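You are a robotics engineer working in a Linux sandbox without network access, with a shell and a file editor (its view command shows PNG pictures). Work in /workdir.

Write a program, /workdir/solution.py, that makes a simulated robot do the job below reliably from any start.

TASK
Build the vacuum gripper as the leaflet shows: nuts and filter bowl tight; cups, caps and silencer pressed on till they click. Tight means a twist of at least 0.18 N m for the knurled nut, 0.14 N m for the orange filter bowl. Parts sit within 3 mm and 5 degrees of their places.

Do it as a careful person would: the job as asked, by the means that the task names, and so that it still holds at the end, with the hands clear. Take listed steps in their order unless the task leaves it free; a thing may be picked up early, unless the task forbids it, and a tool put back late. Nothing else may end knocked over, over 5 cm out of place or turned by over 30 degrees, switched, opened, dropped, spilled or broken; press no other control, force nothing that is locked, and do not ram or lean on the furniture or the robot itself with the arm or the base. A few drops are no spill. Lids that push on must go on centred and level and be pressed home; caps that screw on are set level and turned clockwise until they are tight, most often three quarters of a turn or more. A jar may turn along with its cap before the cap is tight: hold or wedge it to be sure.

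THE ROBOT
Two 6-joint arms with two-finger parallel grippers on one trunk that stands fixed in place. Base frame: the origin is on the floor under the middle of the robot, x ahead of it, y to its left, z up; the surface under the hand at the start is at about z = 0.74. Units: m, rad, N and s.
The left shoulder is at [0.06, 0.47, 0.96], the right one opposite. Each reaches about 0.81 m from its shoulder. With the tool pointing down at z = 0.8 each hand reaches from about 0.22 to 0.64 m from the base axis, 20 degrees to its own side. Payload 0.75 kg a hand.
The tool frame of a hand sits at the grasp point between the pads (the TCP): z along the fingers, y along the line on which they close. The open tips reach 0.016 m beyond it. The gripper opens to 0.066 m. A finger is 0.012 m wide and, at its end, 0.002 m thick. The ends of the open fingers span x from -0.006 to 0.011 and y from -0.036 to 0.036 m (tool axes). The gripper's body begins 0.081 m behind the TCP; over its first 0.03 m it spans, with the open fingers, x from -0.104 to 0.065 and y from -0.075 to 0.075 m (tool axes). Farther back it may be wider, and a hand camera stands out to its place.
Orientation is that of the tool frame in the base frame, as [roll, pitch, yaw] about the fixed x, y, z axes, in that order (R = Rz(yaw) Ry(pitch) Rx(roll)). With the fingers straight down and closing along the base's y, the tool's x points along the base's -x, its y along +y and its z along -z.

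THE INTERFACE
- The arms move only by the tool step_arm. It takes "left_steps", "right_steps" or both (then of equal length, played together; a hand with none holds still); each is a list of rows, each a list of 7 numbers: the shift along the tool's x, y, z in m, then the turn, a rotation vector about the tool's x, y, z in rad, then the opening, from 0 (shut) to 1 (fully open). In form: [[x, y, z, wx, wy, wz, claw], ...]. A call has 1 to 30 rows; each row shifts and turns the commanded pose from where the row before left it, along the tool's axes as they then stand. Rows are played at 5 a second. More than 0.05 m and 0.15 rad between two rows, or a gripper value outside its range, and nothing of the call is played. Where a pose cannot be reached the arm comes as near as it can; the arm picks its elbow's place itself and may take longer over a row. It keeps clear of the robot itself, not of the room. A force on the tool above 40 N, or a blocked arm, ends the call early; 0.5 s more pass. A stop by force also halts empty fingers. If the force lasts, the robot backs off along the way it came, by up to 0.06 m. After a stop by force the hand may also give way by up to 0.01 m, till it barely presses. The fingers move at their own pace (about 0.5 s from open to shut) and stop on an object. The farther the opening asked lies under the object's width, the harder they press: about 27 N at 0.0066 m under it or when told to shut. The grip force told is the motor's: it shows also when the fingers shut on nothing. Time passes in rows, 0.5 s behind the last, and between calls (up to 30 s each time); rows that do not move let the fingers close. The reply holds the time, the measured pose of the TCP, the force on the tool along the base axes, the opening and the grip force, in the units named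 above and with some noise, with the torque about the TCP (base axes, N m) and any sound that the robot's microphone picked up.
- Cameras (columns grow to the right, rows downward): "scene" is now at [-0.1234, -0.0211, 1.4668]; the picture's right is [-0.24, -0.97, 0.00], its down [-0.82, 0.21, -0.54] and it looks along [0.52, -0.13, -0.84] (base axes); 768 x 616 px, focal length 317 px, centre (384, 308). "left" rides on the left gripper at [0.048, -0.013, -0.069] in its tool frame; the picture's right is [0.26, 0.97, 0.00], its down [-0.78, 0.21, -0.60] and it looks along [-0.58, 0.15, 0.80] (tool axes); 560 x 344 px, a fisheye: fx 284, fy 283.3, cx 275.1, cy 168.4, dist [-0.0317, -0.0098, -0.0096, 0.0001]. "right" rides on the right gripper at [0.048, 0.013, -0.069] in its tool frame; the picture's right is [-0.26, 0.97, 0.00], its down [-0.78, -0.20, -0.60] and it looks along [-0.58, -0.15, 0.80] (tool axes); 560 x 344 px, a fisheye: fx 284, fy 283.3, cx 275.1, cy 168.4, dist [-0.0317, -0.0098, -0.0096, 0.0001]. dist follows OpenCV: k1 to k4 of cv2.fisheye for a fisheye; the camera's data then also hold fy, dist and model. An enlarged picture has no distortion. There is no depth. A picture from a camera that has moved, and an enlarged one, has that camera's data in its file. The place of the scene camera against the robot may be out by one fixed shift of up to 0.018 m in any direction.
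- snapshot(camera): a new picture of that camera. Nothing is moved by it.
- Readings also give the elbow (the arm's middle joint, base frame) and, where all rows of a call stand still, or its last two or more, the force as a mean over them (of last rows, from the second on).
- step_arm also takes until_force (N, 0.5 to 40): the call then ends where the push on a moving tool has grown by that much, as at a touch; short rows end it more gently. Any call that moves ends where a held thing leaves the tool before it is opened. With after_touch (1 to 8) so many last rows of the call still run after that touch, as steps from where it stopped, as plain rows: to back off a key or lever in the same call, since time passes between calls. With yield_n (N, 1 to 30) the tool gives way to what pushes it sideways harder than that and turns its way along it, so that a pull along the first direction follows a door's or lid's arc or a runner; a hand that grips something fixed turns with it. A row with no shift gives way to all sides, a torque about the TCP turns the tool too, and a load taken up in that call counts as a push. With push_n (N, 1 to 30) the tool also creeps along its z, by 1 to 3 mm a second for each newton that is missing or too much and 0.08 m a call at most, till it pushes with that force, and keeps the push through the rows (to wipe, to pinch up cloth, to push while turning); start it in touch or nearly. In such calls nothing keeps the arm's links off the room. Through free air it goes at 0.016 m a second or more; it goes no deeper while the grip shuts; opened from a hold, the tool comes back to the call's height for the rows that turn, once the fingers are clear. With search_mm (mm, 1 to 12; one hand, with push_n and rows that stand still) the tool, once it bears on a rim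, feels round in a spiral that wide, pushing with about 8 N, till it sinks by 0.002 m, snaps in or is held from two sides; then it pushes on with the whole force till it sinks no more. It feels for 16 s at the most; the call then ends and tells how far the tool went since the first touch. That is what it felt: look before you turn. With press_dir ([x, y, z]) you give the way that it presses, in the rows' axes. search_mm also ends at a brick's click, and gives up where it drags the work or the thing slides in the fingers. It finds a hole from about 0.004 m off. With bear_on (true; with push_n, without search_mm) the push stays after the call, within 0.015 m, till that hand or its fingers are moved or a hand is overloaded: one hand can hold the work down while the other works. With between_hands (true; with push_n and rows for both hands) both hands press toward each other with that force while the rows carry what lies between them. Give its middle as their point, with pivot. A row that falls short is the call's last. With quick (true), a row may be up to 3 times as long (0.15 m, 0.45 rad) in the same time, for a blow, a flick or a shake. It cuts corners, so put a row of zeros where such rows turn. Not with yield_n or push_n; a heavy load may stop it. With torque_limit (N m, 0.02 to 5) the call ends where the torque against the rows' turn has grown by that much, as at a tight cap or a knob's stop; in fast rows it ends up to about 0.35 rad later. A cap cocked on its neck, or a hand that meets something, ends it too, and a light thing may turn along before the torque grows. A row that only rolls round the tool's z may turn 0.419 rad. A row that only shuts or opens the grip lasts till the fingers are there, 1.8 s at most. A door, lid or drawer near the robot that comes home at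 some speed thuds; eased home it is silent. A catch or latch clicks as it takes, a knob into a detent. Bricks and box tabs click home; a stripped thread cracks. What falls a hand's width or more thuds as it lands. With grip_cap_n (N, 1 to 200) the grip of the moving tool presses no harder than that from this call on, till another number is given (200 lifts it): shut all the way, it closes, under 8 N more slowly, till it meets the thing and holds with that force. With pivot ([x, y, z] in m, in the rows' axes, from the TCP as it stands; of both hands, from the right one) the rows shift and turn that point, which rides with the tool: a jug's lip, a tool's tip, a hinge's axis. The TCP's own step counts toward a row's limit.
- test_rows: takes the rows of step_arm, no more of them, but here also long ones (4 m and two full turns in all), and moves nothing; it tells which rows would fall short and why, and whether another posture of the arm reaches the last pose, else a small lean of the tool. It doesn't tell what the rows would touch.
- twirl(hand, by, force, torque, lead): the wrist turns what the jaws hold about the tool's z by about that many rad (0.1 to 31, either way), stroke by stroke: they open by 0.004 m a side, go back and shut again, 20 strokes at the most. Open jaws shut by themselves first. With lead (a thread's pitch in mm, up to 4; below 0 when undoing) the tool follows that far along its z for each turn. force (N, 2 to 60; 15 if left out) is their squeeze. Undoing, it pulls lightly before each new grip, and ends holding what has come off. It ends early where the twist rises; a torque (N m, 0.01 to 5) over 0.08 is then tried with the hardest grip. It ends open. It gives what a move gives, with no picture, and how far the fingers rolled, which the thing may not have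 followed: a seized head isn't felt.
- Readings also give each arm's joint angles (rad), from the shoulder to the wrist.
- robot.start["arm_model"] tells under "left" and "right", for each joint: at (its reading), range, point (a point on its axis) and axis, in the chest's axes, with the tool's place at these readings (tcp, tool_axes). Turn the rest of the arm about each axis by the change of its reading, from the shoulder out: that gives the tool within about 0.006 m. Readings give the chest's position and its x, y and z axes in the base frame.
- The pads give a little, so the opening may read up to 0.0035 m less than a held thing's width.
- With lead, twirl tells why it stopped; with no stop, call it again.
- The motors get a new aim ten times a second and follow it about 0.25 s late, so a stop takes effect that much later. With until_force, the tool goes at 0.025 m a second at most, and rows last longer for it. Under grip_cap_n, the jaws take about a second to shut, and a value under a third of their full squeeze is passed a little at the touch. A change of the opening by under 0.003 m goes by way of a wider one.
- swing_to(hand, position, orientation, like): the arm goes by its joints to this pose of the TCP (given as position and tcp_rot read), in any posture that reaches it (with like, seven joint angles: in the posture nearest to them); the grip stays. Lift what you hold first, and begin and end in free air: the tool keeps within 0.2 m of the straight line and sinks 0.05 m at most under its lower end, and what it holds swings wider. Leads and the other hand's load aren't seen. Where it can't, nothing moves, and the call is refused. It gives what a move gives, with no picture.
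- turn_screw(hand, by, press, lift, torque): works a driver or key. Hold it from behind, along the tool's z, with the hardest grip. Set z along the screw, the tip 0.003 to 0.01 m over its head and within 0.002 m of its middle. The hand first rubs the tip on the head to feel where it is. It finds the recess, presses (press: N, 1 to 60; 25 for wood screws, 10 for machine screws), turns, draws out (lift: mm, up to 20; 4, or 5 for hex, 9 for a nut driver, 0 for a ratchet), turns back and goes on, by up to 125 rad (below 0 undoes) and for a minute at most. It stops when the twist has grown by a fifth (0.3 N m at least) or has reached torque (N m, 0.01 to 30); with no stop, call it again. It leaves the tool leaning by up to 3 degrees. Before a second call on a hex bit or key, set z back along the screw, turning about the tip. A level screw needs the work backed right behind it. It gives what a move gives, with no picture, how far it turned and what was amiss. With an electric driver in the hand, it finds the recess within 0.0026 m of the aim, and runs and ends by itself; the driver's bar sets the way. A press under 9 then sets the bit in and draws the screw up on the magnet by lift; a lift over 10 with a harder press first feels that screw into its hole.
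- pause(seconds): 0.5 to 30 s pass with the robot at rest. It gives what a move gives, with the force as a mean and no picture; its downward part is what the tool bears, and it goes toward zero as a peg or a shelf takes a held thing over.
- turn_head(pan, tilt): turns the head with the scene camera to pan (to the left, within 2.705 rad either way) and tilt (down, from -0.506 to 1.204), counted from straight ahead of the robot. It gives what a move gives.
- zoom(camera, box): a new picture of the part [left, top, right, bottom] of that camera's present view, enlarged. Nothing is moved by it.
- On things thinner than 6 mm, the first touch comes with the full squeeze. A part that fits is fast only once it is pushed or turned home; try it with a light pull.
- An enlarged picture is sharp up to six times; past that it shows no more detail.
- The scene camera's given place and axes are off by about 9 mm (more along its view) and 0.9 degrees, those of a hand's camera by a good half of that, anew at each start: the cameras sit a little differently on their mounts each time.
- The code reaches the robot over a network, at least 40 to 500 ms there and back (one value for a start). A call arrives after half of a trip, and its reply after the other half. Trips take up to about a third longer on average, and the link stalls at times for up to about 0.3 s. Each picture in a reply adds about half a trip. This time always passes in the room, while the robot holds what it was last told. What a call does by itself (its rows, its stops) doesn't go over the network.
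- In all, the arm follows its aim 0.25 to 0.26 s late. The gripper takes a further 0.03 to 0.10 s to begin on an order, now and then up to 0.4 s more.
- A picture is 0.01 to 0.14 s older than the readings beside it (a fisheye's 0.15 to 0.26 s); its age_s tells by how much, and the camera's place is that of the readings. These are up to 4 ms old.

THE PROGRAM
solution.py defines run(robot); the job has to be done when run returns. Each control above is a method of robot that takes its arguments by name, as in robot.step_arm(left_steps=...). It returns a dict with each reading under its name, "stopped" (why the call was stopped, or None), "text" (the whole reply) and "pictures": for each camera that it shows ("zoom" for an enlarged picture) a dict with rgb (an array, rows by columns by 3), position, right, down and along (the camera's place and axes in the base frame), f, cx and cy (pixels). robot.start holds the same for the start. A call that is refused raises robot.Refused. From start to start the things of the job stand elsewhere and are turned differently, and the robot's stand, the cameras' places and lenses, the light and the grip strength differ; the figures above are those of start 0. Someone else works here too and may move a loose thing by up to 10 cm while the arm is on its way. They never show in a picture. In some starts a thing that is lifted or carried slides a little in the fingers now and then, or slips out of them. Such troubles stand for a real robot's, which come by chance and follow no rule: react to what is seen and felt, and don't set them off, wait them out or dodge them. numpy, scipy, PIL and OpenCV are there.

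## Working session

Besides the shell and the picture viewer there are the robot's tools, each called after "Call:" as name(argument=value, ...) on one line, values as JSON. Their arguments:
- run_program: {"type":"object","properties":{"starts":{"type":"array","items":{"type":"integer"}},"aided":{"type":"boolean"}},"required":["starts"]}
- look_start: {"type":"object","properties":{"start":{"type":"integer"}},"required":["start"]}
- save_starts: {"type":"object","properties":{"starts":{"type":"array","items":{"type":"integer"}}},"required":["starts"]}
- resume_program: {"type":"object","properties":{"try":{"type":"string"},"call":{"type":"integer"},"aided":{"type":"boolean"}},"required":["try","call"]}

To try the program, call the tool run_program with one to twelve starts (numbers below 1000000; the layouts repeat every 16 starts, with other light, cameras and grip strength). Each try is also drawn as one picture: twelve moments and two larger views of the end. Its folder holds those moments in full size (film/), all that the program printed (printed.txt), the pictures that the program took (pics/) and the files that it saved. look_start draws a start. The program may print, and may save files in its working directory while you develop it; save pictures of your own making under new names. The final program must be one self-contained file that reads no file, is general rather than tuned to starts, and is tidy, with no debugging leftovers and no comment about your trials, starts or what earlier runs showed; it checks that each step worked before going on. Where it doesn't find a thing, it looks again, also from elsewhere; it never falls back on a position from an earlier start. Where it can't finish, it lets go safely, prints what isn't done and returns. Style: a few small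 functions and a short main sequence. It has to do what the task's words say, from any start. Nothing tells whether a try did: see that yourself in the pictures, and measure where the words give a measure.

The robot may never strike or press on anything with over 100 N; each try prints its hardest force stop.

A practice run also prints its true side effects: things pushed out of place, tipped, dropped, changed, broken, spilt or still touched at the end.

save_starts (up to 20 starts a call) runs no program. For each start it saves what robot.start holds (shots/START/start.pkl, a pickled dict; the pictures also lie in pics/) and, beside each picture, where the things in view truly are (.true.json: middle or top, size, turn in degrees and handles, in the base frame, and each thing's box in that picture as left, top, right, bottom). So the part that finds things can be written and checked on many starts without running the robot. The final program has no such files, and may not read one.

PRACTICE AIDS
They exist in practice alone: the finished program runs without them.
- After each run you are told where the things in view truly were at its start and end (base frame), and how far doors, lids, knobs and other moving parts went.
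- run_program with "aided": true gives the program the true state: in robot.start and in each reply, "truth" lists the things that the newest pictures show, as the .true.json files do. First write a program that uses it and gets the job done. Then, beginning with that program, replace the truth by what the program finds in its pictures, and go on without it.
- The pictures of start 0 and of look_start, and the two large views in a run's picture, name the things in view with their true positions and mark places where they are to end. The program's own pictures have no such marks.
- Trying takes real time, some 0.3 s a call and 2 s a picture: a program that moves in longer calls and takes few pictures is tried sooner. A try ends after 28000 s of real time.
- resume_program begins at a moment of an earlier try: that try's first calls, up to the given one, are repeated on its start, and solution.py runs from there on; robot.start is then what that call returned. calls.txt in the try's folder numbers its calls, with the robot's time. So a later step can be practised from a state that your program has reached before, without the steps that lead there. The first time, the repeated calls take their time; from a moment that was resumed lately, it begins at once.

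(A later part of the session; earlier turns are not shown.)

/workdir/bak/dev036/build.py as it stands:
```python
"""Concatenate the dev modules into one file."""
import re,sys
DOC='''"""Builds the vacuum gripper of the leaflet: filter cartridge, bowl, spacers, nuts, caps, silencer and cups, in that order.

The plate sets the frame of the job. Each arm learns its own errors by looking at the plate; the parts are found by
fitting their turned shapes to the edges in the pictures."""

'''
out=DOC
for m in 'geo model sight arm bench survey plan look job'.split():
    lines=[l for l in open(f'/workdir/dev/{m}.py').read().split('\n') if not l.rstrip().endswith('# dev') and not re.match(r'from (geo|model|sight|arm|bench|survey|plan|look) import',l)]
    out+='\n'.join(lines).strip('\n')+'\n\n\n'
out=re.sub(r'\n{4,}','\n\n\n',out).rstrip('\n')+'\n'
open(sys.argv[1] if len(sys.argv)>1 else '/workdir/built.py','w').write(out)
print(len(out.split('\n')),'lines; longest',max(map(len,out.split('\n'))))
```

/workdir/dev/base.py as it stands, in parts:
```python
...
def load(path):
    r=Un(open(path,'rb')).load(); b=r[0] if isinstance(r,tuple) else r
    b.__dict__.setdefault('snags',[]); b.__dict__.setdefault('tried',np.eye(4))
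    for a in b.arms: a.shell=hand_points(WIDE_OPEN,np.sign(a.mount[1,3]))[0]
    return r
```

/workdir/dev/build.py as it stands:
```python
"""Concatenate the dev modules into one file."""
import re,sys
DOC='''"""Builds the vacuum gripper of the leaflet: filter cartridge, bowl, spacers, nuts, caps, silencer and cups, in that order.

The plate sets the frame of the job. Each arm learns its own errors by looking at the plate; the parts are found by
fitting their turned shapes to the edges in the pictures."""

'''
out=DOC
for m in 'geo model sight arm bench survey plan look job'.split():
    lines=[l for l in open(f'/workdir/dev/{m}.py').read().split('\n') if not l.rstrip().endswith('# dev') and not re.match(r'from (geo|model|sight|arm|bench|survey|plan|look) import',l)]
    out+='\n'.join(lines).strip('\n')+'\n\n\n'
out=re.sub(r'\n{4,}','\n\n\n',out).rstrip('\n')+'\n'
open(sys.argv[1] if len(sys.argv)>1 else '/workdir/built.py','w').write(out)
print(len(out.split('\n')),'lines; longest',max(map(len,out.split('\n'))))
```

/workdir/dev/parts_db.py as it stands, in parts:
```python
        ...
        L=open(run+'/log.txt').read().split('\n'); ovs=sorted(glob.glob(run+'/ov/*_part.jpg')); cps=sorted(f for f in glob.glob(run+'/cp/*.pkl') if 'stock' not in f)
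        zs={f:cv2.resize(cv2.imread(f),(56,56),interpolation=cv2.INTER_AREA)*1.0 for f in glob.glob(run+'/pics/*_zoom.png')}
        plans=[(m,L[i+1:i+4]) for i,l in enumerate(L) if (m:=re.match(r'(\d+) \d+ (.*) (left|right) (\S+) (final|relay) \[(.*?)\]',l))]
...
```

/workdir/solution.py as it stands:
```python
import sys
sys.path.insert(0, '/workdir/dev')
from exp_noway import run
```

```bash
cd /workdir; grep "no way\|part view\|WAY\|TROUBLE\|GHOST\|^stock" runs/037_start*/log.txt | cut -c10-230
```

```text
start10/log.txt:stock 0 17 [('cap', (0.5, 0.97), 0.06), ('filter bowl', (0.44, 0.82), 0.0)]
start10/log.txt:  no way for cap [101.72 128.49 -17.67] [1.   0.   0.06]
start10/log.txt:  part view 0.83 [ 0.03 -0.42  1.37] [1.   0.   0.06] [ 1.   -0.01  0.04] | true foot [101.9  129.27 -26.  ] err [ 0.24 -0.75  1.7 ] tilt 90 yaw 90.0
start10/log.txt:WAY right -1.9000000000000001 [ 1.   -0.01  0.04]
start10/log.txt:  no way for spacer [-294.28  155.82  -17.79] [ 0. -0.  1.]
start10/log.txt:  part view 0.82 [0.18 0.32 0.74] [ 0. -0.  1.] [ 0. -0.  1.] | true foot [-294.12  155.94  -26.  ] err [-0.48  0.06  0.95] tilt 0 yaw -62.0
start10/log.txt:WAY left 0.30000000000000004 [ 0. -0.  1.]
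start10/log.txt:  no way for cup [266.27 131.13 -13.37] [ 0. -0.  1.]
start10/log.txt:  part view 0.63 [0.18 0.11 0.73] [ 0. -0.  1.] [0. 0. 1.] | true foot [265.9  131.41 -26.  ] err [ 0.26 -0.1   0.36] tilt 0 yaw -10.0
start10/log.txt:WAY right -0.1 [0. 0. 1.]
start10/log.txt:  no way for filter bowl [-428.09  -11.46   -8.77] [0.04 1.   0.  ]
start10/log.txt:  part view 0.87 [1.51 0.48 0.07] [0.04 1.   0.  ] [ 0.05  1.   -0.  ] | true foot [-427.98  -11.17  -25.5 ] err [-0.59  1.22  0.3 ] tilt 90 yaw -3.0
start10/log.txt:WAY left -0.6000000000000001 [ 0.05  1.   -0.  ]
start10/log.txt:GHOST [0.178, 0.141, -0.012]
start10/log.txt:  no way for nut [178.   141.    -9.26] [ 0.6  0.  -0.8]
start10/log.txt:  part view 0.03 [ -4.03  -5.81 -10.71] [ 0.6  0.  -0.8] [ 0. -0.  1.] | true foot [   8.13 -148.81  -18.  ] err [175.66 285.75  -7.97] tilt 0 yaw 86.0
start10/log.txt:TROUBLE 83 the nut is not where it was [array([ 0.63, -0.27,  0.76])]
start10/log.txt:GHOST [0.0, -0.044, 0.006]
start10/log.txt:  no way for nut [  0.   -44.     8.74] [ 0.6  0.  -0.8]
start10/log.txt:  part view 0.27 [-8.9   2.72 -2.86] [ 0.6  0.  -0.8] [0. 0. 1.] | true foot [   8.13 -148.81  -18.  ] err [-10.89  95.92  17.88] tilt 0 yaw 86.0
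start10/log.txt:TROUBLE 86 the nut is not where it was [array([ 0.63, -0.27,  0.76]), array([ 0.44, -0.09,  0.77])]
start10/log.txt:GHOST [0.6, 0.1, -0.02]
start10/log.txt:  no way for nut [600.   100.   -17.26] [ 0.6  0.  -0.8]
start10/log.txt:  part view 0.0 [11.28  9.27 -2.74] [ 0.6  0.  -0.8] [-0.  0.  1.] | true foot [   8.13 -148.81  -18.  ] err [582.63 260.12  -8.  ] tilt 0 yaw 86.0
start10/log.txt:TROUBLE 89 the nut is not where it was [array([ 0.63, -0.27,  0.76]), array([ 0.44, -0.09,  0.77]), array([ 0.59, -0.69,  0.75])]
start2/log.txt:stock 0 17 [('nut', (0.4, 0.89), 0.7)]
start2/log.txt:  no way for cap [ 257.19 -196.81   -9.88] [0. 0. 1.]
start2/log.txt:  part view 0.92 [ 0.69 -1.29  1.72] [0. 0. 1.] [0.01 0.   1.  ] | true foot [ 257.17 -196.63  -18.  ] err [1.3  0.53 1.83] tilt 0 yaw -61.0
start2/log.txt:WAY right -0.1 [0.01 0.   1.  ]
start2/log.txt:  no way for nut [-392.96  -34.11  -12.04] [0. 0. 1.]
start2/log.txt:  part view 0.82 [0.68 0.33 0.4 ] [0. 0. 1.] [0. 0. 1.] | true foot [-392.94  -34.06  -18.  ] err [-0.36  0.62  0.37] tilt 0 yaw 52.0
start2/log.txt:WAY left -0.2 [0. 0. 1.]
start2/log.txt:  no way for spacer [-268.01  124.93  -18.  ] [0. 0. 1.]
start2/log.txt:  part view 0.71 [0.49 0.12 0.61] [0. 0. 1.] [-0.  0.  1.] | true foot [-268.04  125.03  -26.  ] err [-0.09  0.39  0.61] tilt 0 yaw -40.0
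start2/log.txt:WAY left -0.2 [-0.  0.  1.]
start2/log.txt:  no way for cup [-20.39 120.69 -12.82] [-0.  0.  1.]
start2/log.txt:  part view 0.56 [-7.4   2.31  6.92] [-0.  0.  1.] [0. 0. 1.] | true foot [-21.04 113.19 -18.  ] err [-1.57  0.07 -0.9 ] tilt 0 yaw -95.0
start2/log.txt:WAY right 0.6000000000000001 [0. 0. 1.]
start2/log.txt:  no way for nut [-193.14  118.79  -13.89] [0.71 0.   0.7 ]
start2/log.txt:  part view 0.09 [ 1.45 12.27  0.51] [0.71 0.   0.7 ] [0.64 0.02 0.77] | true foot [-236.06  155.05  -26.  ] err [ 30.64 -34.96   6.62] tilt 0 yaw 169.0
start2/log.txt:TROUBLE 84 the nut is not where it was [array([0.59, 0.1 , 0.75])]
start2/log.txt:GHOST [0.178, 0.141, -0.012]
start2/log.txt:  no way for nut [178.   141.    -9.26] [ 0.6  0.  -0.8]
start2/log.txt:  part view 0.01 [ -5.93   5.2  -10.73] [ 0.6  0.  -0.8] [-0.  0.  1.] | true foot [-236.06  155.05  -26.  ] err [408.94 -20.04   0.01] tilt 0 yaw 169.0
start2/log.txt:TROUBLE 89 the nut is not where it was [array([0.59, 0.1 , 0.75]), array([ 0.61, -0.27,  0.76])]
start2/log.txt:GHOST [0.0, -0.044, 0.006]
start2/log.txt:  no way for nut [  0.   -44.     8.74] [ 0.6  0.  -0.8]
start2/log.txt:  part view 0.28 [-9.59  1.61 -2.69] [ 0.6  0.  -0.8] [ 0. -0.  1.] | true foot [-236.06  155.05  -26.  ] err [ 234.57 -208.66   26.04] tilt 0 yaw 169.0
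start2/log.txt:TROUBLE 92 the nut is not where it was [array([0.59, 0.1 , 0.75]), array([ 0.61, -0.27,  0.76]), array([ 0.42, -0.09,  0.77])]
start2/log.txt:GHOST [0.6, 0.1, -0.02]
start2/log.txt:  no way for nut [600.   100.   -17.26] [ 0.6  0.  -0.8]
start2/log.txt:  part view 0.01 [10.06 11.36 -2.74] [ 0.6  0.  -0.8] [-0.  0.  1.] | true foot [-236.06  155.05  -26.  ] err [824.58 -45.13  -0.01] tilt 0 yaw 169.0
start2/log.txt:TROUBLE 95 the nut is not where it was [array([0.59, 0.1 , 0.75]), array([ 0.61, -0.27,  0.76]), array([ 0.42, -0.09,  0.77]), array([ 0.56, -0.69,  0.75])]
start6/log.txt:stock 0 17 [('cup', (0.44, 0.53), 0.62)]
start6/log.txt:  no way for cup [268.26 132.03 -12.16] [0.79 0.05 0.62]
start6/log.txt:  part view 0.47 [ 2.22  1.46 -0.75] [0.79 0.05 0.62] [0.81 0.05 0.59] | true foot [267.96 131.3  -25.  ] err [-1.14  2.96 -0.91] tilt 54 yaw 115.0
start6/log.txt:WAY right 1.0 [0.81 0.05 0.59]
start6/log.txt:GHOST [0.178, 0.141, -0.012]
start6/log.txt:  no way for nut [178.   141.    -9.26] [ 0.6  0.  -0.8]
start6/log.txt:  part view 0.0 [ -6.09  11.06 -10.74] [ 0.6  0.  -0.8] [ 0. -0.  1.] | true foot [  -9.84 -151.9   -18.  ] err [176.75 286.88  -8.  ] tilt 0 yaw 22.0
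start6/log.txt:TROUBLE 66 the nut is not where it was [array([ 0.63, -0.25,  0.76])]
start6/log.txt:GHOST [0.0, -0.044, 0.006]
start6/log.txt:  no way for nut [ -0.   -44.     8.74] [ 0.6  0.  -0.8]
start6/log.txt:  part view 0.27 [-8.88  2.06 -3.23] [ 0.6  0.  -0.8] [ 0. -0.  1.] | true foot [  -9.84 -151.9   -18.  ] err [ 7.73 99.04 17.5 ] tilt 0 yaw 22.0
start6/log.txt:TROUBLE 69 the nut is not where it was [array([ 0.63, -0.25,  0.76]), array([ 0.45, -0.07,  0.77])]
start6/log.txt:GHOST [0.6, 0.1, -0.02]
start6/log.txt:  no way for nut [600.   100.   -17.26] [ 0.6  0.  -0.8]
start6/log.txt:  part view 0.0 [-10.68  10.22  -2.74] [ 0.6  0.  -0.8] [-0. -0.  1.] | true foot [  -9.84 -151.9   -18.  ] err [599.55 241.28  -8.  ] tilt 0 yaw 22.0
start6/log.txt:TROUBLE 72 the nut is not where it was [array([ 0.63, -0.25,  0.76]), array([ 0.45, -0.07,  0.77]), array([ 0.6 , -0.67,  0.75])]
start7/log.txt:stock 0 17 [('nut', (0.47, 0.72), -0.74)]
start7/log.txt:  no way for spacer [152.   108.16  -9.91] [-0. -0.  1.]
start7/log.txt:  part view 0.78 [-0.04  0.48  1.09] [-0. -0.  1.] [-0. -0.  1.] | true foot [151.96 108.2  -18.  ] err [-0.44 -0.09  1.18] tilt 0 yaw -176.0
start7/log.txt:WAY right -0.1 [-0. -0.  1.]
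start7/log.txt:  no way for cap [  8.94 124.62 -18.17] [-0. -0.  1.]
start7/log.txt:  part view 0.75 [-1.15  0.58  1.43] [-0. -0.  1.] [-0.  0.  1.] | true foot [  8.96 124.16 -26.  ] err [-0.58 -0.69  1.25] tilt 0 yaw -158.0
start7/log.txt:WAY right 0.5 [-0.  0.  1.]
start7/log.txt:  no way for nut [-42.15 121.24 -19.76] [-0. -0.  1.]
start7/log.txt:  part view 0.93 [-7.65  0.63  8.16] [-0. -0.  1.] [ 0. -0.  1.] | true foot [-42.04 114.14 -18.  ] err [-0.68 -0.56  0.4 ] tilt 0 yaw -114.0
start7/log.txt:WAY left -0.5 [ 0. -0.  1.]
start7/log.txt:  no way for nut [-152.15  121.93  -13.06] [-0.67 -0.01 -0.74]
start7/log.txt:  part view 0.92 [-0.73  0.71 -2.66] [-0.67 -0.01 -0.74] [ 0.6 -0.   0.8] | true foot [-152.04  122.11  -22.  ] err [-0.81 -0.91  0.27] tilt 37 yaw -3.0
start7/log.txt:WAY left -0.8 [ 0.6 -0.   0.8]
start7/log.txt:GHOST [0.178, 0.141, -0.012]
start7/log.txt:  no way for nut [178.   141.    -9.26] [ 0.6  0.  -0.8]
start7/log.txt:  part view 0.3 [11.99 11.75 -4.42] [ 0.6  0.  -0.8] [-0.84  0.14 -0.52] | true foot [-42.04 114.14 -18.  ] err [208.2   38.77  -1.68] tilt 0 yaw -114.0
start7/log.txt:TROUBLE 82 the nut is not where it was [array([ 0.58, -0.2 ,  0.76])]
start7/log.txt:GHOST [0.0, -0.044, 0.006]
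start7/log.txt:  no way for nut [ -0.   -44.     8.74] [ 0.6  0.  -0.8]
start7/log.txt:  part view 0.25 [-7.92  5.17 -2.83] [ 0.6  0.  -0.8] [-0. -0.  1.] | true foot [-116.98  -90.88  -18.  ] err [111.87  38.93  17.91] tilt 0 yaw -2.0
start7/log.txt:TROUBLE 85 the nut is not where it was [array([ 0.58, -0.2 ,  0.76]), array([ 0.39, -0.02,  0.77])]
start7/log.txt:GHOST [0.6, 0.1, -0.02]
start7/log.txt:  no way for nut [600.   100.   -17.26] [ 0.6  0.  -0.8]
start7/log.txt:  part view 0.0 [ 0.26 11.24 -2.74] [ 0.6  0.  -0.8] [0. 0. 1.] | true foot [-42.04 114.14 -18.  ] err [630.8  -13.96  -8.  ] tilt 0 yaw -114.0
start7/log.txt:TROUBLE 88 the nut is not where it was [array([ 0.58, -0.2 ,  0.76]), array([ 0.39, -0.02,  0.77]), array([ 0.53, -0.62,  0.75])]
```

```bash
cd /workdir; mkdir -p bak/dev037 && cp dev/*.py bak/dev037/; python3 dev/build.py && python3 dev/lint.py && cp built.py solution.py && sh chk.sh; cp built.py bak/dev037/built.py; wc solution.py; cat chk.sh; grep -n "# dev\|log(\|dbg\|trace\|open(\|pickle\|truth" solution.py; sed -n 1,40p solution.py
```

```text
1607 lines; longest 130
unused ['_', '__init__', 'run']
undefined set()
['    home. `colour` gives the ranges of log(red / green), log(blue / green) and log(green / the mat\'s green)."""', '    score, fits = np.tanh(np.log(outside / inside)).mean(1), []', '    r, g, b = np.moveaxis(np.log(rgb + 4.0), -1, 0)', '    return np.stack([r - g, b - g, g - np.log(MAT_COLOUR[1] + 4)], -1)']
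159 functions
ok
 1606 10493 79755 solution.py
cd /tmp && python3 -c "
import runpy; runpy.run_path('/workdir/solution.py'); print('ok')"
276:    home. `colour` gives the ranges of log(red / green), log(blue / green) and log(green / the mat's green)."""
412:    score, fits = np.tanh(np.log(outside / inside)).mean(1), []
891:    r, g, b = np.moveaxis(np.log(rgb + 4.0), -1, 0)
892:    return np.stack([r - g, b - g, g - np.log(MAT_COLOUR[1] + 4)], -1)
"""Builds the vacuum gripper of the leaflet: filter cartridge, bowl, spacers, nuts, caps, silencer and cups, in that order.

The plate sets the frame of the job. Each arm learns its own errors by looking at the plate; the parts are found by
fitting their turned shapes to the edges in the pictures."""

import contextlib
import copy
import itertools

import cv2
import numpy as np
from scipy.spatial import ConvexHull
from scipy.spatial.transform import Rotation

MM = 0.001
UP = np.array([0.0, 0.0, 1.0])


# ---------------------------------------------------------------- geometry

def unit(v):
    v = np.asarray(v, float)
    return v / (np.linalg.norm(v, axis=-1, keepdims=True) + 1e-12)


def distance(a, b):
    return np.linalg.norm(a - b, axis=-1)


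def rot(v):
    v = np.array(v, float)
    return Rotation.from_rotvec(v.reshape(-1, 3)).as_matrix().reshape(*v.shape, 3)


def about(axis, angle):
    """Rotations about the x, y or z axis (0, 1, 2)."""
    return rot(np.multiply.outer(angle, np.eye(3)[axis]))


def rotvec(R):
```

Call:
run_program(starts=[55,58,50,60])

```text
start 55: the program ran to its end; ended at 2136 s after 1413 calls; force stops 0; side effects: none; picture: runs/038_start55/film.png
truly, at the start (base frame, m): blue spacer middle [0.434, 0.114, 0.756], turned -177.0 degrees; blue spacer middle [0.543, -0.172, 0.756], turned -176.0 degrees; blue spacer middle [0.283, -0.089, 0.756], turned 176.0 degrees; blue spacer middle [0.418, 0.258, 0.756], turned -38.0 degrees; filter cartridge middle [0.277, 0.062, 0.761], turned -60.0 degrees; knurled nut middle [0.286, 0.3, 0.754], turned 154.0 degrees; suction cup middle [0.278, 0.013, 0.761], turned -154.0 degrees; knurled nut middle [0.557, 0.132, 0.75], turned -3.0 degrees; suction cup middle [0.429, -0.169, 0.761], turned 38.0 degrees; knurled nut middle [0.344, 0.097, 0.754], turned -2.0 degrees; suction cup middle [0.338, -0.14, 0.761], turned 12.0 degrees; knurled nut middle [0.549, 0.022, 0.754], turned -114.0 degrees; suction cup middle [0.375, -0.325, 0.761], turned -118.0 degrees; red blanking cap middle [0.487, -0.316, 0.756], turned -3.0 degrees; red blanking cap middle [0.559, -0.029, 0.748], turned -158.0 degrees; orange filter bowl middle [0.528, 0.29, 0.764], turned -101.0 degrees
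truly, at the end (base frame, m): blue spacer middle [0.397, -0.096, 0.774], turned 93.0 degrees; blue spacer middle [0.473, -0.095, 0.774], turned 92.0 degrees; blue spacer middle [0.397, 0.055, 0.774], turned -128.0 degrees; knurled nut middle [0.397, -0.095, 0.788], turned -146.0 degrees; suction cup middle [0.473, 0.055, 0.809], turned 131.0 degrees; knurled nut middle [0.473, 0.055, 0.788], turned -135.0 degrees; suction cup middle [0.397, -0.095, 0.809], turned -140.0 degrees; knurled nut middle [0.473, -0.095, 0.788], turned 49.0 degrees; suction cup middle [0.473, -0.095, 0.809], turned -78.0 degrees; knurled nut middle [0.397, 0.055, 0.788], turned 9.0 degrees; suction cup middle [0.397, 0.055, 0.809], turned 0.0 degrees; red blanking cap middle [0.479, -0.02, 0.778], turned -69.0 degrees; red blanking cap middle [0.391, -0.02, 0.778], turned 158.0 degrees; orange filter bowl middle [0.435, 0.008, 0.783], turned 165.0 degrees; bronze silencer middle [0.435, -0.05, 0.785], turned -79.0 degrees; address label middle [0.514, -0.52, 0.815], turned -90.0 degrees
Looking again, because the fingers missed the spacer.
The vacuum gripper is built.

start 58: the program ran to its end; ended at 1924 s after 1255 calls; force stops 0; side effects: none; picture: runs/038_start58/film.png
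truly, at the start (base frame, m): blue spacer middle [0.385, -0.026, 0.756], turned 87.0 degrees; blue spacer middle [0.641, 0.225, 0.748], turned -62.0 degrees; blue spacer middle [0.395, 0.027, 0.756], turned 146.0 degrees; blue spacer middle [0.443, 0.209, 0.756], turned -168.0 degrees; filter cartridge middle [0.499, 0.167, 0.761], turned 104.0 degrees; knurled nut middle [0.336, -0.078, 0.754], turned 86.0 degrees; suction cup middle [0.577, -0.246, 0.761], turned -131.0 degrees; knurled nut middle [0.322, 0.232, 0.754], turned 13.0 degrees; suction cup middle [0.616, -0.336, 0.753], turned -10.0 degrees; knurled nut middle [0.584, 0.201, 0.754], turned -91.0 degrees; suction cup middle [0.34, -0.318, 0.761], turned -21.0 degrees; knurled nut middle [0.403, 0.257, 0.754], turned -155.0 degrees; suction cup middle [0.432, -0.277, 0.761], turned 10.0 degrees; red blanking cap middle [0.33, -0.012, 0.756], turned 118.0 degrees; red blanking cap middle [0.614, -0.172, 0.748], turned 90.0 degrees; orange filter bowl middle [0.474, 0.359, 0.757], turned -3.0 degrees
truly, at the end (base frame, m): blue spacer middle [0.524, -0.145, 0.774], turned 165.0 degrees; blue spacer middle [0.448, -0.145, 0.774], turned -154.0 degrees; blue spacer middle [0.524, 0.005, 0.774], turned 120.0 degrees; knurled nut middle [0.524, -0.145, 0.788], turned 82.0 degrees; suction cup middle [0.524, -0.145, 0.809], turned -29.0 degrees; knurled nut middle [0.524, 0.005, 0.788], turned 126.0 degrees; suction cup middle [0.448, 0.005, 0.809], turned 32.0 degrees; knurled nut middle [0.448, 0.005, 0.788], turned -71.0 degrees; suction cup middle [0.524, 0.005, 0.809], turned 95.0 degrees; knurled nut middle [0.448, -0.145, 0.788], turned -46.0 degrees; suction cup middle [0.448, -0.145, 0.809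], turned 121.0 degrees; red blanking cap middle [0.53, -0.07, 0.778], turned 18.0 degrees; red blanking cap middle [0.442, -0.07, 0.778], turned 65.0 degrees; orange filter bowl middle [0.486, -0.042, 0.783], turned -121.0 degrees; bronze silencer middle [0.486, -0.1, 0.785], turned 77.0 degrees; brown mailer left inner wall middle [0.435, -0.706, 0.741], turned to 0.0 degrees (shut 90.0, open 0.0)
truly, parts that move: brown mailer left inner wall turns from 90 (shut) to 0 (open) degrees: 0 at the start, 0 to 0 on the way, 0 at the end
The vacuum gripper is built.

start 50: the program ran to its end; ended at 2177 s after 1356 calls; force stops 0; side effects: none; picture: runs/038_start50/film.png
truly, at the start (base frame, m): blue spacer middle [0.61, 0.198, 0.748], turned -40.0 degrees; blue spacer middle [0.318, 0.189, 0.756], turned 149.0 degrees; blue spacer middle [0.484, 0.116, 0.756], turned -134.0 degrees; blue spacer middle [0.368, -0.104, 0.756], turned 160.0 degrees; filter cartridge middle [0.434, 0.072, 0.761], turned 62.0 degrees; knurled nut middle [0.605, 0.124, 0.751], turned 166.0 degrees; suction cup middle [0.598, -0.049, 0.761], turned -95.0 degrees; knurled nut middle [0.513, 0.309, 0.754], turned 119.0 degrees; suction cup middle [0.323, -0.2, 0.761], turned -27.0 degrees; knurled nut middle [0.376, 0.31, 0.754], turned -127.0 degrees; suction cup middle [0.557, -0.31, 0.761], turned 29.0 degrees; knurled nut middle [0.451, 0.323, 0.754], turned 52.0 degrees; suction cup middle [0.42, -0.309, 0.761], turned -109.0 degrees; red blanking cap middle [0.318, -0.021, 0.756], turned 65.0 degrees; red blanking cap middle [0.288, -0.327, 0.756], turned -61.0 degrees; orange filter bowl middle [0.31, 0.106, 0.764], turned 54.0 degrees
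truly, at the end (base frame, m): blue spacer middle [0.525, 0.005, 0.774], turned -104.0 degrees; blue spacer middle [0.449, -0.145, 0.774], turned 22.0 degrees; blue spacer middle [0.524, -0.144, 0.774], turned 44.0 degrees; knurled nut middle [0.448, -0.145, 0.788], turned 129.0 degrees; suction cup middle [0.524, -0.145, 0.809], turned -57.0 degrees; knurled nut middle [0.524, -0.145, 0.788], turned 90.0 degrees; suction cup middle [0.524, 0.005, 0.809], turned 57.0 degrees; knurled nut middle [0.448, 0.005, 0.788], turned -6.0 degrees; suction cup middle [0.448, 0.005, 0.809], turned -166.0 degrees; knurled nut middle [0.524, 0.005, 0.788], turned -111.0 degrees; suction cup middle [0.448, -0.145, 0.809], turned -150.0 degrees; red blanking cap middle [0.53, -0.07, 0.778], turned -177.0 degrees; red blanking cap middle [0.442, -0.07, 0.778], turned -172.0 degrees; orange filter bowl middle [0.486, -0.042, 0.783], turned -7.0 degrees; bronze silencer middle [0.486, -0.1, 0.785], turned 162.0 degrees; brown mailer left inner wall middle [0.435, -0.706, 0.741], turned to 0.0 degrees (shut 90.0, open 0.0)
truly, parts that move: brown mailer left inner wall turns from 90 (shut) to 0 (open) degrees: 0 at the start, 0 to 0 on the way, 0 at the end
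The vacuum gripper is built.

start 60: the program ran to its end; ended at 2437 s after 1266 calls; force stops 0; side effects: none; picture: runs/038_start60/film.png
truly, at the start (base frame, m): blue spacer middle [0.592, -0.152, 0.756], turned 124.0 degrees; blue spacer middle [0.313, 0.161, 0.756], turned 95.0 degrees; blue spacer middle [0.356, -0.112, 0.756], turned 79.0 degrees; blue spacer middle [0.326, 0.28, 0.756], turned 164.0 degrees; filter cartridge middle [0.475, 0.278, 0.761], turned -18.0 degrees; knurled nut middle [0.308, 0.213, 0.754], turned 45.0 degrees; suction cup middle [0.398, -0.397, 0.761], turned -132.0 degrees; knurled nut middle [0.61, 0.203, 0.748], turned -107.0 degrees; suction cup middle [0.523, -0.269, 0.761], turned 109.0 degrees; knurled nut middle [0.48, 0.143, 0.754], turned -59.0 degrees; suction cup middle [0.52, 0.089, 0.761], turned 10.0 degrees; knurled nut middle [0.47, 0.319, 0.754], turned 150.0 degrees; suction cup middle [0.411, -0.326, 0.761], turned -132.0 degrees; red blanking cap middle [0.609, -0.219, 0.748], turned -60.0 degrees; red blanking cap middle [0.374, -0.161, 0.756], turned 63.0 degrees; orange filter bowl middle [0.349, -0.001, 0.764], turned -68.0 degrees
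truly, at the end (base frame, m): blue spacer middle [0.448, -0.144, 0.774], turned 31.0 degrees; blue spacer middle [0.448, 0.006, 0.774], turned -179.0 degrees; blue spacer middle [0.524, -0.144, 0.774], turned -73.0 degrees; blue spacer middle [0.524, 0.006, 0.774], turned -83.0 degrees; knurled nut middle [0.524, -0.144, 0.788], turned 77.0 degrees; suction cup middle [0.448, 0.006, 0.809], turned 18.0 degrees; knurled nut middle [0.524, 0.006, 0.788], turned 157.0 degrees; suction cup middle [0.448, -0.144, 0.809], turned -179.0 degrees; knurled nut middle [0.448, 0.006, 0.788], turned 154.0 degrees; suction cup middle [0.524, 0.006, 0.809], turned -27.0 degrees; knurled nut middle [0.448, -0.144, 0.788], turned -115.0 degrees; suction cup middle [0.524, -0.144, 0.809], turned 22.0 degrees; red blanking cap middle [0.442, -0.069, 0.778], turned 24.0 degrees; red blanking cap middle [0.53, -0.069, 0.778], turned 143.0 degrees; orange filter bowl middle [0.486, -0.041, 0.783], turned 174.0 degrees; bronze silencer middle [0.486, -0.099, 0.785], turned -144.0 degrees
The vacuum gripper is built.
```

View /workdir/runs/038_start55/film.png

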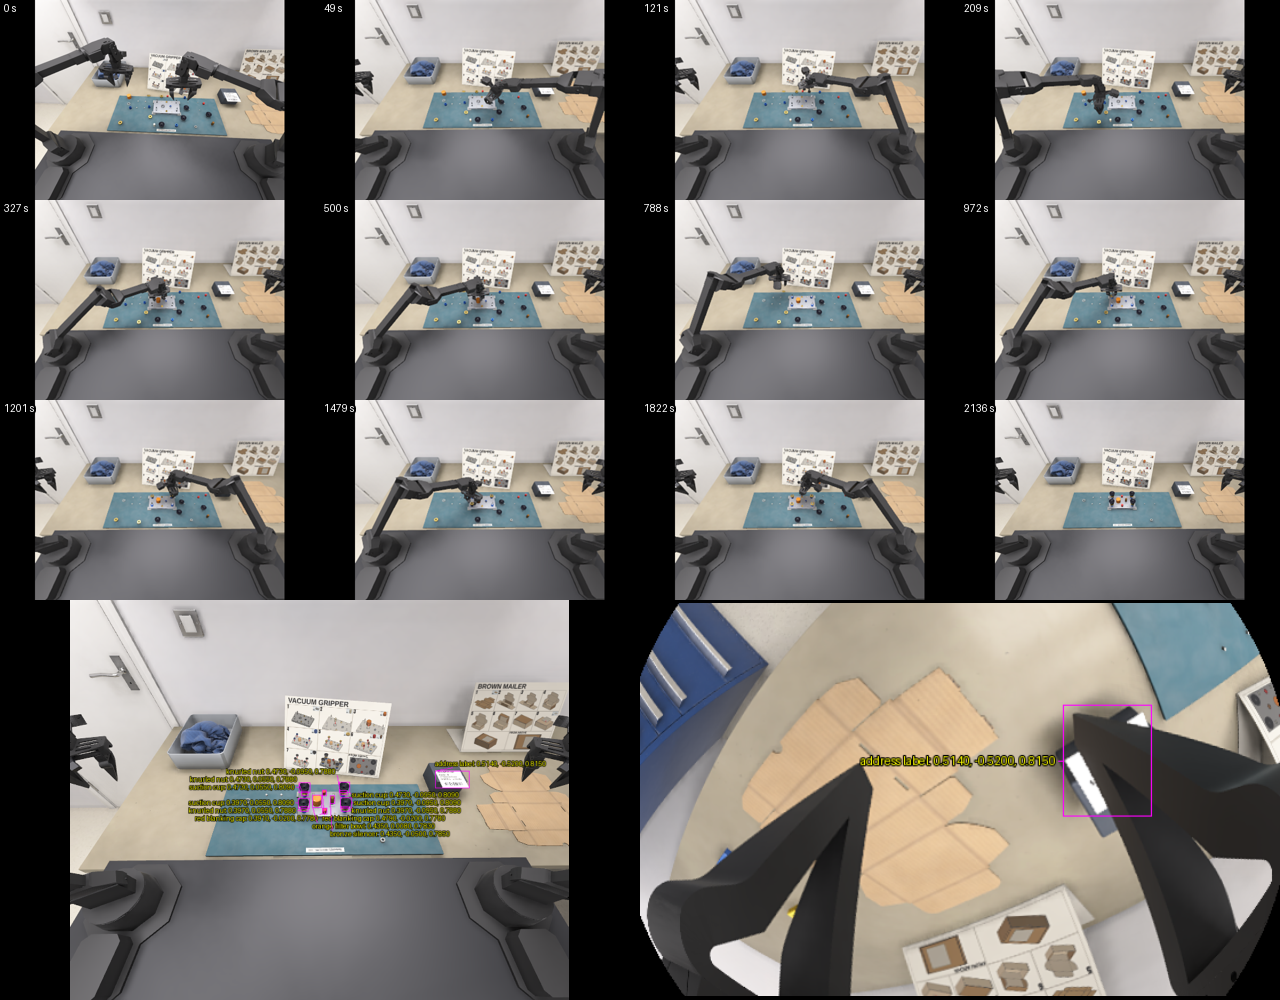

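```bash
cd /workdir; for s in 55 58 50 60; do echo "== $s"; cat runs/038_start$s/printed.txt; ls runs/038_start$s/film | tail -4; done
```

```text
== 55
Looking again, because the fingers missed the spacer.
The vacuum gripper is built.
08_1201s.png
09_1479s.png
10_1822s.png
11_2136s.png
== 58
The vacuum gripper is built.
08_1056s.png
09_1302s.png
10_1612s.png
11_1924s.png
== 50
The vacuum gripper is built.
08_1162s.png
09_1436s.png
10_1773s.png
11_2177s.png
== 60
The vacuum gripper is built.
08_1379s.png
09_1697s.png
10_2314s.png
11_2437s.png
```

```bash
cd /workdir; cat > dev/ends.py <<'E'
"""Close-ups of the plate from the last enlarged scene pictures of some tries."""
import sys,glob,json,os,re,cv2,numpy as np
ims=[]
for run in sys.argv[2:]:
    fs=sorted(glob.glob(run+'/pics/*_zoom.png'),key=lambda f:int(os.path.basename(f).split('_')[0]))[-8:]
    best=None
    for f in fs:
        im=cv2.imread(f); b,g,r=[im[...,i].astype(int) for i in range(3)]
        m=(r>1.25*g)&(g>1.5*b)&(r>120)
        blue=(b>1.6*g)&(b>2*r)&(b>50)
        s=blue.sum()
        if best is None or s>best[0]: best=(s,f)
    # mosaic by the cameras' data
    J=[json.load(open(f[:-4]+'.json')) for f in fs]; 
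    W=np.zeros((4000,6000,3),np.uint8)
    for f,j in zip(fs,J):
        im=cv2.imread(f); x=int(round(3000-j['cx'])); y=int(round(2000-j['cy'])); W[y:y+im.shape[0],x:x+im.shape[1]]=im
    b,g,r=[W[...,i].astype(int) for i in range(3)]
    red=cv2.morphologyEx(np.uint8((r>2.2*g)&(r>2.0*b)&(r>120)),cv2.MORPH_OPEN,np.ones((13,13)))
    v,u=np.nonzero(red); cu,cv=int(np.median(u)),int(v.mean())
    c=W[cv-220:cv+200,cu-320:cu+320].copy(); cv2.putText(c,os.path.basename(run),(8,24),0,0.7,(0,255,255),2); ims.append(c)
while len(ims)%2: ims.append(ims[0]*0)
cv2.imwrite(sys.argv[1],np.vstack([np.hstack(ims[i:i+2]) for i in range(0,len(ims),2)]))
E
python3 dev/ends.py /tmp/ends038.png runs/038_start*
```

```text
(no output)
```

View /tmp/ends038.png

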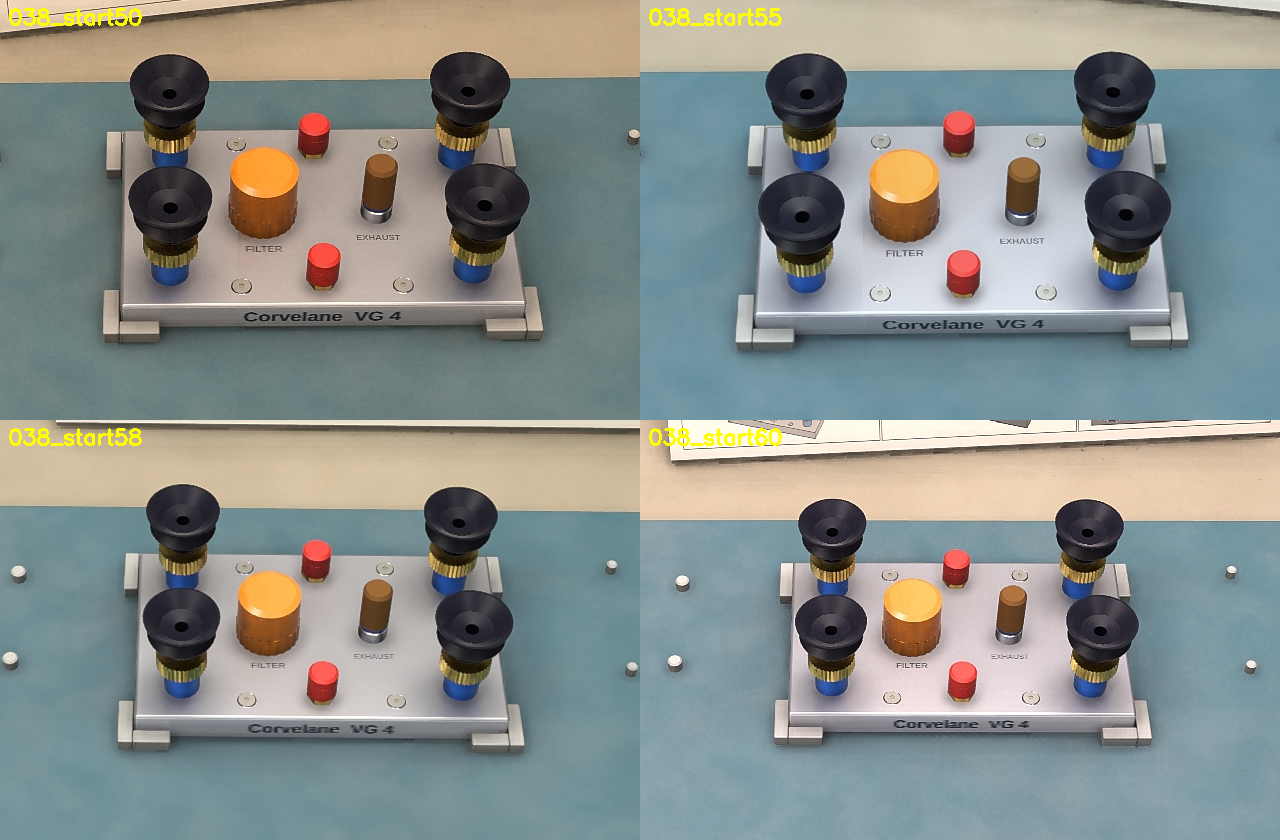

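Call:
run_program(starts=[63,54,56,51])

```text
start 63: the program ran to its end; ended at 2401 s after 1366 calls; force stops 0; side effects: none; picture: runs/039_start63/film.png
truly, at the start (base frame, m): blue spacer middle [0.583, 0.184, 0.756], turned 0.0 degrees; blue spacer middle [0.374, 0.155, 0.756], turned 127.0 degrees; blue spacer middle [0.465, 0.369, 0.756], turned 120.0 degrees; blue spacer middle [0.309, 0.243, 0.756], turned -49.0 degrees; filter cartridge middle [0.515, 0.403, 0.761], turned 26.0 degrees; knurled nut middle [0.419, 0.436, 0.751], turned 110.0 degrees; suction cup middle [0.579, -0.307, 0.761], turned -94.0 degrees; knurled nut middle [0.46, 0.32, 0.754], turned 96.0 degrees; suction cup middle [0.322, -0.098, 0.761], turned 92.0 degrees; knurled nut middle [0.329, 0.029, 0.754], turned -128.0 degrees; suction cup middle [0.317, 0.113, 0.761], turned -20.0 degrees; knurled nut middle [0.303, 0.325, 0.754], turned 167.0 degrees; suction cup middle [0.398, -0.283, 0.761], turned 107.0 degrees; red blanking cap middle [0.436, -0.141, 0.756], turned -113.0 degrees; red blanking cap middle [0.368, 0.106, 0.756], turned 10.0 degrees; orange filter bowl middle [0.682, 0.314, 0.756], turned 113.0 degrees
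truly, at the end (base frame, m): blue spacer middle [0.448, -0.044, 0.774], turned -84.0 degrees; blue spacer middle [0.523, -0.044, 0.774], turned -126.0 degrees; blue spacer middle [0.448, 0.106, 0.774], turned -144.0 degrees; knurled nut middle [0.524, 0.106, 0.788], turned -91.0 degrees; suction cup middle [0.524, -0.044, 0.809], turned -11.0 degrees; knurled nut middle [0.448, 0.106, 0.788], turned 179.0 degrees; suction cup middle [0.448, -0.044, 0.809], turned 171.0 degrees; knurled nut middle [0.524, -0.044, 0.788], turned 111.0 degrees; suction cup middle [0.524, 0.106, 0.809], turned -36.0 degrees; knurled nut middle [0.448, -0.044, 0.788], turned -50.0 degrees; suction cup middle [0.448, 0.106, 0.809], turned -135.0 degrees; red blanking cap middle [0.442, 0.031, 0.778], turned -30.0 degrees; red blanking cap middle [0.53, 0.031, 0.778], turned -54.0 degrees; orange filter bowl middle [0.486, 0.059, 0.783], turned -179.0 degrees; bronze silencer middle [0.486, 0.001, 0.785], turned -142.0 degrees; brown mailer left front ear middle [0.344, -0.682, 0.741], turned to -0.0 degrees (shut 90.0, open 0.0)
truly, parts that move: brown mailer left front ear turns from 90 (shut) to 0 (open) degrees: -0 at the start, -0 to -0 on the way, -0 at the end
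Looking again, because stopped in row 11 (right hand): the held thing left the tool; the commanded pose is now the measured one.
The vacuum gripper is built.

start 54: the program ran to its end; ended at 2310 s after 1314 calls; force stops 0; side effects: none; picture: runs/039_start54/film.png
truly, at the start (base frame, m): blue spacer middle [0.558, 0.31, 0.756], turned 39.0 degrees; blue spacer middle [0.398, 0.192, 0.756], turned -45.0 degrees; blue spacer middle [0.583, 0.237, 0.756], turned 1.0 degrees; blue spacer middle [0.474, 0.305, 0.756], turned 143.0 degrees; filter cartridge middle [0.568, 0.275, 0.761], turned -72.0 degrees; knurled nut middle [0.524, 0.251, 0.754], turned 37.0 degrees; suction cup middle [0.528, -0.254, 0.761], turned 178.0 degrees; knurled nut middle [0.333, -0.06, 0.754], turned 22.0 degrees; suction cup middle [0.616, -0.338, 0.754], turned 115.0 degrees; knurled nut middle [0.355, 0.036, 0.754], turned -178.0 degrees; suction cup middle [0.427, -0.368, 0.761], turned 24.0 degrees; knurled nut middle [0.342, 0.178, 0.754], turned 73.0 degrees; suction cup middle [0.375, -0.213, 0.761], turned 101.0 degrees; red blanking cap middle [0.543, -0.356, 0.756], turned -143.0 degrees; red blanking cap middle [0.291, -0.063, 0.756], turned -85.0 degrees; orange filter bowl middle [0.324, 0.091, 0.764], turned 8.0 degrees
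truly, at the end (base frame, m): blue spacer middle [0.525, -0.144, 0.774], turned -52.0 degrees; blue spacer middle [0.448, -0.144, 0.774], turned 76.0 degrees; blue spacer middle [0.524, 0.006, 0.774], turned 11.0 degrees; blue spacer middle [0.448, 0.006, 0.774], turned 65.0 degrees; knurled nut middle [0.448, 0.006, 0.788], turned 99.0 degrees; suction cup middle [0.448, -0.144, 0.809], turned 114.0 degrees; knurled nut middle [0.524, -0.144, 0.788], turned 24.0 degrees; suction cup middle [0.448, 0.006, 0.809], turned 93.0 degrees; knurled nut middle [0.448, -0.144, 0.788], turned 149.0 degrees; suction cup middle [0.524, 0.006, 0.809], turned 153.0 degrees; knurled nut middle [0.524, 0.006, 0.788], turned -156.0 degrees; suction cup middle [0.524, -0.144, 0.809], turned -163.0 degrees; red blanking cap middle [0.53, -0.069, 0.778], turned 119.0 degrees; red blanking cap middle [0.442, -0.069, 0.778], turned -117.0 degrees; orange filter bowl middle [0.486, -0.041, 0.783], turned -76.0 degrees; bronze silencer middle [0.486, -0.099, 0.785], turned -63.0 degrees
The vacuum gripper is built.

start 56: the program ran to its end; ended at 2457 s after 1385 calls; force stops 0; side effects: none; picture: runs/039_start56/film.png
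truly, at the start (base frame, m): blue spacer middle [0.439, 0.327, 0.756], turned -26.0 degrees; blue spacer middle [0.518, 0.316, 0.756], turned 71.0 degrees; blue spacer middle [0.346, 0.126, 0.756], turned 132.0 degrees; blue spacer middle [0.414, 0.096, 0.756], turned 81.0 degrees; filter cartridge middle [0.302, 0.114, 0.761], turned 118.0 degrees; knurled nut middle [0.366, -0.126, 0.754], turned 35.0 degrees; suction cup middle [0.303, -0.118, 0.761], turned 55.0 degrees; knurled nut middle [0.413, 0.218, 0.754], turned 146.0 degrees; suction cup middle [0.412, -0.301, 0.761], turned 159.0 degrees; knurled nut middle [0.297, 0.015, 0.754], turned -39.0 degrees; suction cup middle [0.579, -0.121, 0.761], turned -88.0 degrees; knurled nut middle [0.459, 0.266, 0.754], turned 85.0 degrees; suction cup middle [0.582, -0.312, 0.761], turned -23.0 degrees; red blanking cap middle [0.436, 0.051, 0.756], turned -97.0 degrees; red blanking cap middle [0.331, -0.177, 0.756], turned -102.0 degrees; orange filter bowl middle [0.371, -0.065, 0.764], turned -26.0 degrees
truly, at the end (base frame, m): blue spacer middle [0.524, 0.006, 0.774], turned 156.0 degrees; blue spacer middle [0.448, 0.006, 0.774], turned -157.0 degrees; blue spacer middle [0.524, -0.144, 0.774], turned 56.0 degrees; blue spacer middle [0.447, -0.144, 0.774], turned 131.0 degrees; knurled nut middle [0.524, -0.144, 0.788], turned 140.0 degrees; suction cup middle [0.448, -0.144, 0.809], turned 12.0 degrees; knurled nut middle [0.524, 0.006, 0.788], turned -111.0 degrees; suction cup middle [0.448, 0.006, 0.809], turned -74.0 degrees; knurled nut middle [0.448, -0.144, 0.788], turned 56.0 degrees; suction cup middle [0.524, 0.006, 0.809], turned -33.0 degrees; knurled nut middle [0.448, 0.006, 0.788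], turned 165.0 degrees; suction cup middle [0.524, -0.144, 0.809], turned -21.0 degrees; red blanking cap middle [0.442, -0.069, 0.778], turned -58.0 degrees; red blanking cap middle [0.53, -0.069, 0.778], turned -163.0 degrees; orange filter bowl middle [0.486, -0.041, 0.783], turned 100.0 degrees; bronze silencer middle [0.486, -0.099, 0.785], turned -123.0 degrees
Looking again, because stopped in row 9 (left hand): the held thing left the tool; the commanded pose is now the measured one.
Looking again, because the nut is not where it was.
Looking again, because the fingers missed the nut.
The vacuum gripper is built.

start 51: the program ran to its end; ended at 2315 s after 1284 calls; force stops 0; side effects: none; picture: runs/039_start51/film.png
truly, at the start (base frame, m): blue spacer middle [0.571, 0.33, 0.756], turned -23.0 degrees; blue spacer middle [0.594, -0.112, 0.756], turned -11.0 degrees; blue spacer middle [0.329, 0.196, 0.756], turned 8.0 degrees; blue spacer middle [0.33, 0.065, 0.756], turned -48.0 degrees; filter cartridge middle [0.504, 0.342, 0.761], turned 41.0 degrees; knurled nut middle [0.553, 0.243, 0.754], turned 34.0 degrees; suction cup middle [0.378, -0.1, 0.761], turned -156.0 degrees; knurled nut middle [0.392, 0.081, 0.754], turned 55.0 degrees; suction cup middle [0.462, -0.263, 0.761], turned 62.0 degrees; knurled nut middle [0.563, 0.114, 0.754], turned -150.0 degrees; suction cup middle [0.453, -0.327, 0.761], turned 1.0 degrees; knurled nut middle [0.332, 0.341, 0.754], turned 66.0 degrees; suction cup middle [0.312, -0.167, 0.761], turned 147.0 degrees; red blanking cap middle [0.597, -0.044, 0.756], turned -106.0 degrees; red blanking cap middle [0.497, -0.363, 0.756], turned -8.0 degrees; orange filter bowl middle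 [0.349, 0.279, 0.764], turned -134.0 degrees
truly, at the end (base frame, m): blue spacer middle [0.448, -0.094, 0.774], turned -104.0 degrees; blue spacer middle [0.524, -0.095, 0.774], turned -86.0 degrees; knurled nut middle [0.449, 0.056, 0.788], turned 172.0 degrees; suction cup middle [0.525, 0.056, 0.809], turned 159.0 degrees; knurled nut middle [0.525, 0.056, 0.788], turned 28.0 degrees; suction cup middle [0.524, -0.094, 0.809], turned 135.0 degrees; knurled nut middle [0.448, -0.094, 0.788], turned -127.0 degrees; suction cup middle [0.448, -0.094, 0.809], turned 153.0 degrees; knurled nut middle [0.524, -0.094, 0.788], turned 129.0 degrees; suction cup middle [0.449, 0.056, 0.809], turned -73.0 degrees; red blanking cap middle [0.442, -0.019, 0.778], turned -48.0 degrees; red blanking cap middle [0.53, -0.019, 0.778], turned -88.0 degrees; orange filter bowl middle [0.487, 0.009, 0.783], turned -40.0 degrees; bronze silencer middle [0.486, -0.049, 0.785], turned -117.0 degrees; brown mailer left inner wall middle [0.435, -0.656, 0.741], turned to 0.0 degrees (shut 90.0, open 0.0); brown mailer left front ear middle [0.344, -0.732, 0.741], turned to -0.0 degrees (shut 90.0, open 0.0)
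truly, parts that move: brown mailer left inner wall turns from 90 (shut) to 0 (open) degrees: 0 at the start, 0 to 0 on the way, 0 at the end; brown mailer left front ear turns from 90 (shut) to 0 (open) degrees: -0 at the start, -0 to -0 on the way, -0 at the end
The vacuum gripper is built.
```

```bash
cd /workdir; python3 dev/ends.py /tmp/ends039.png runs/039_start*
```

```text
(no output)
```

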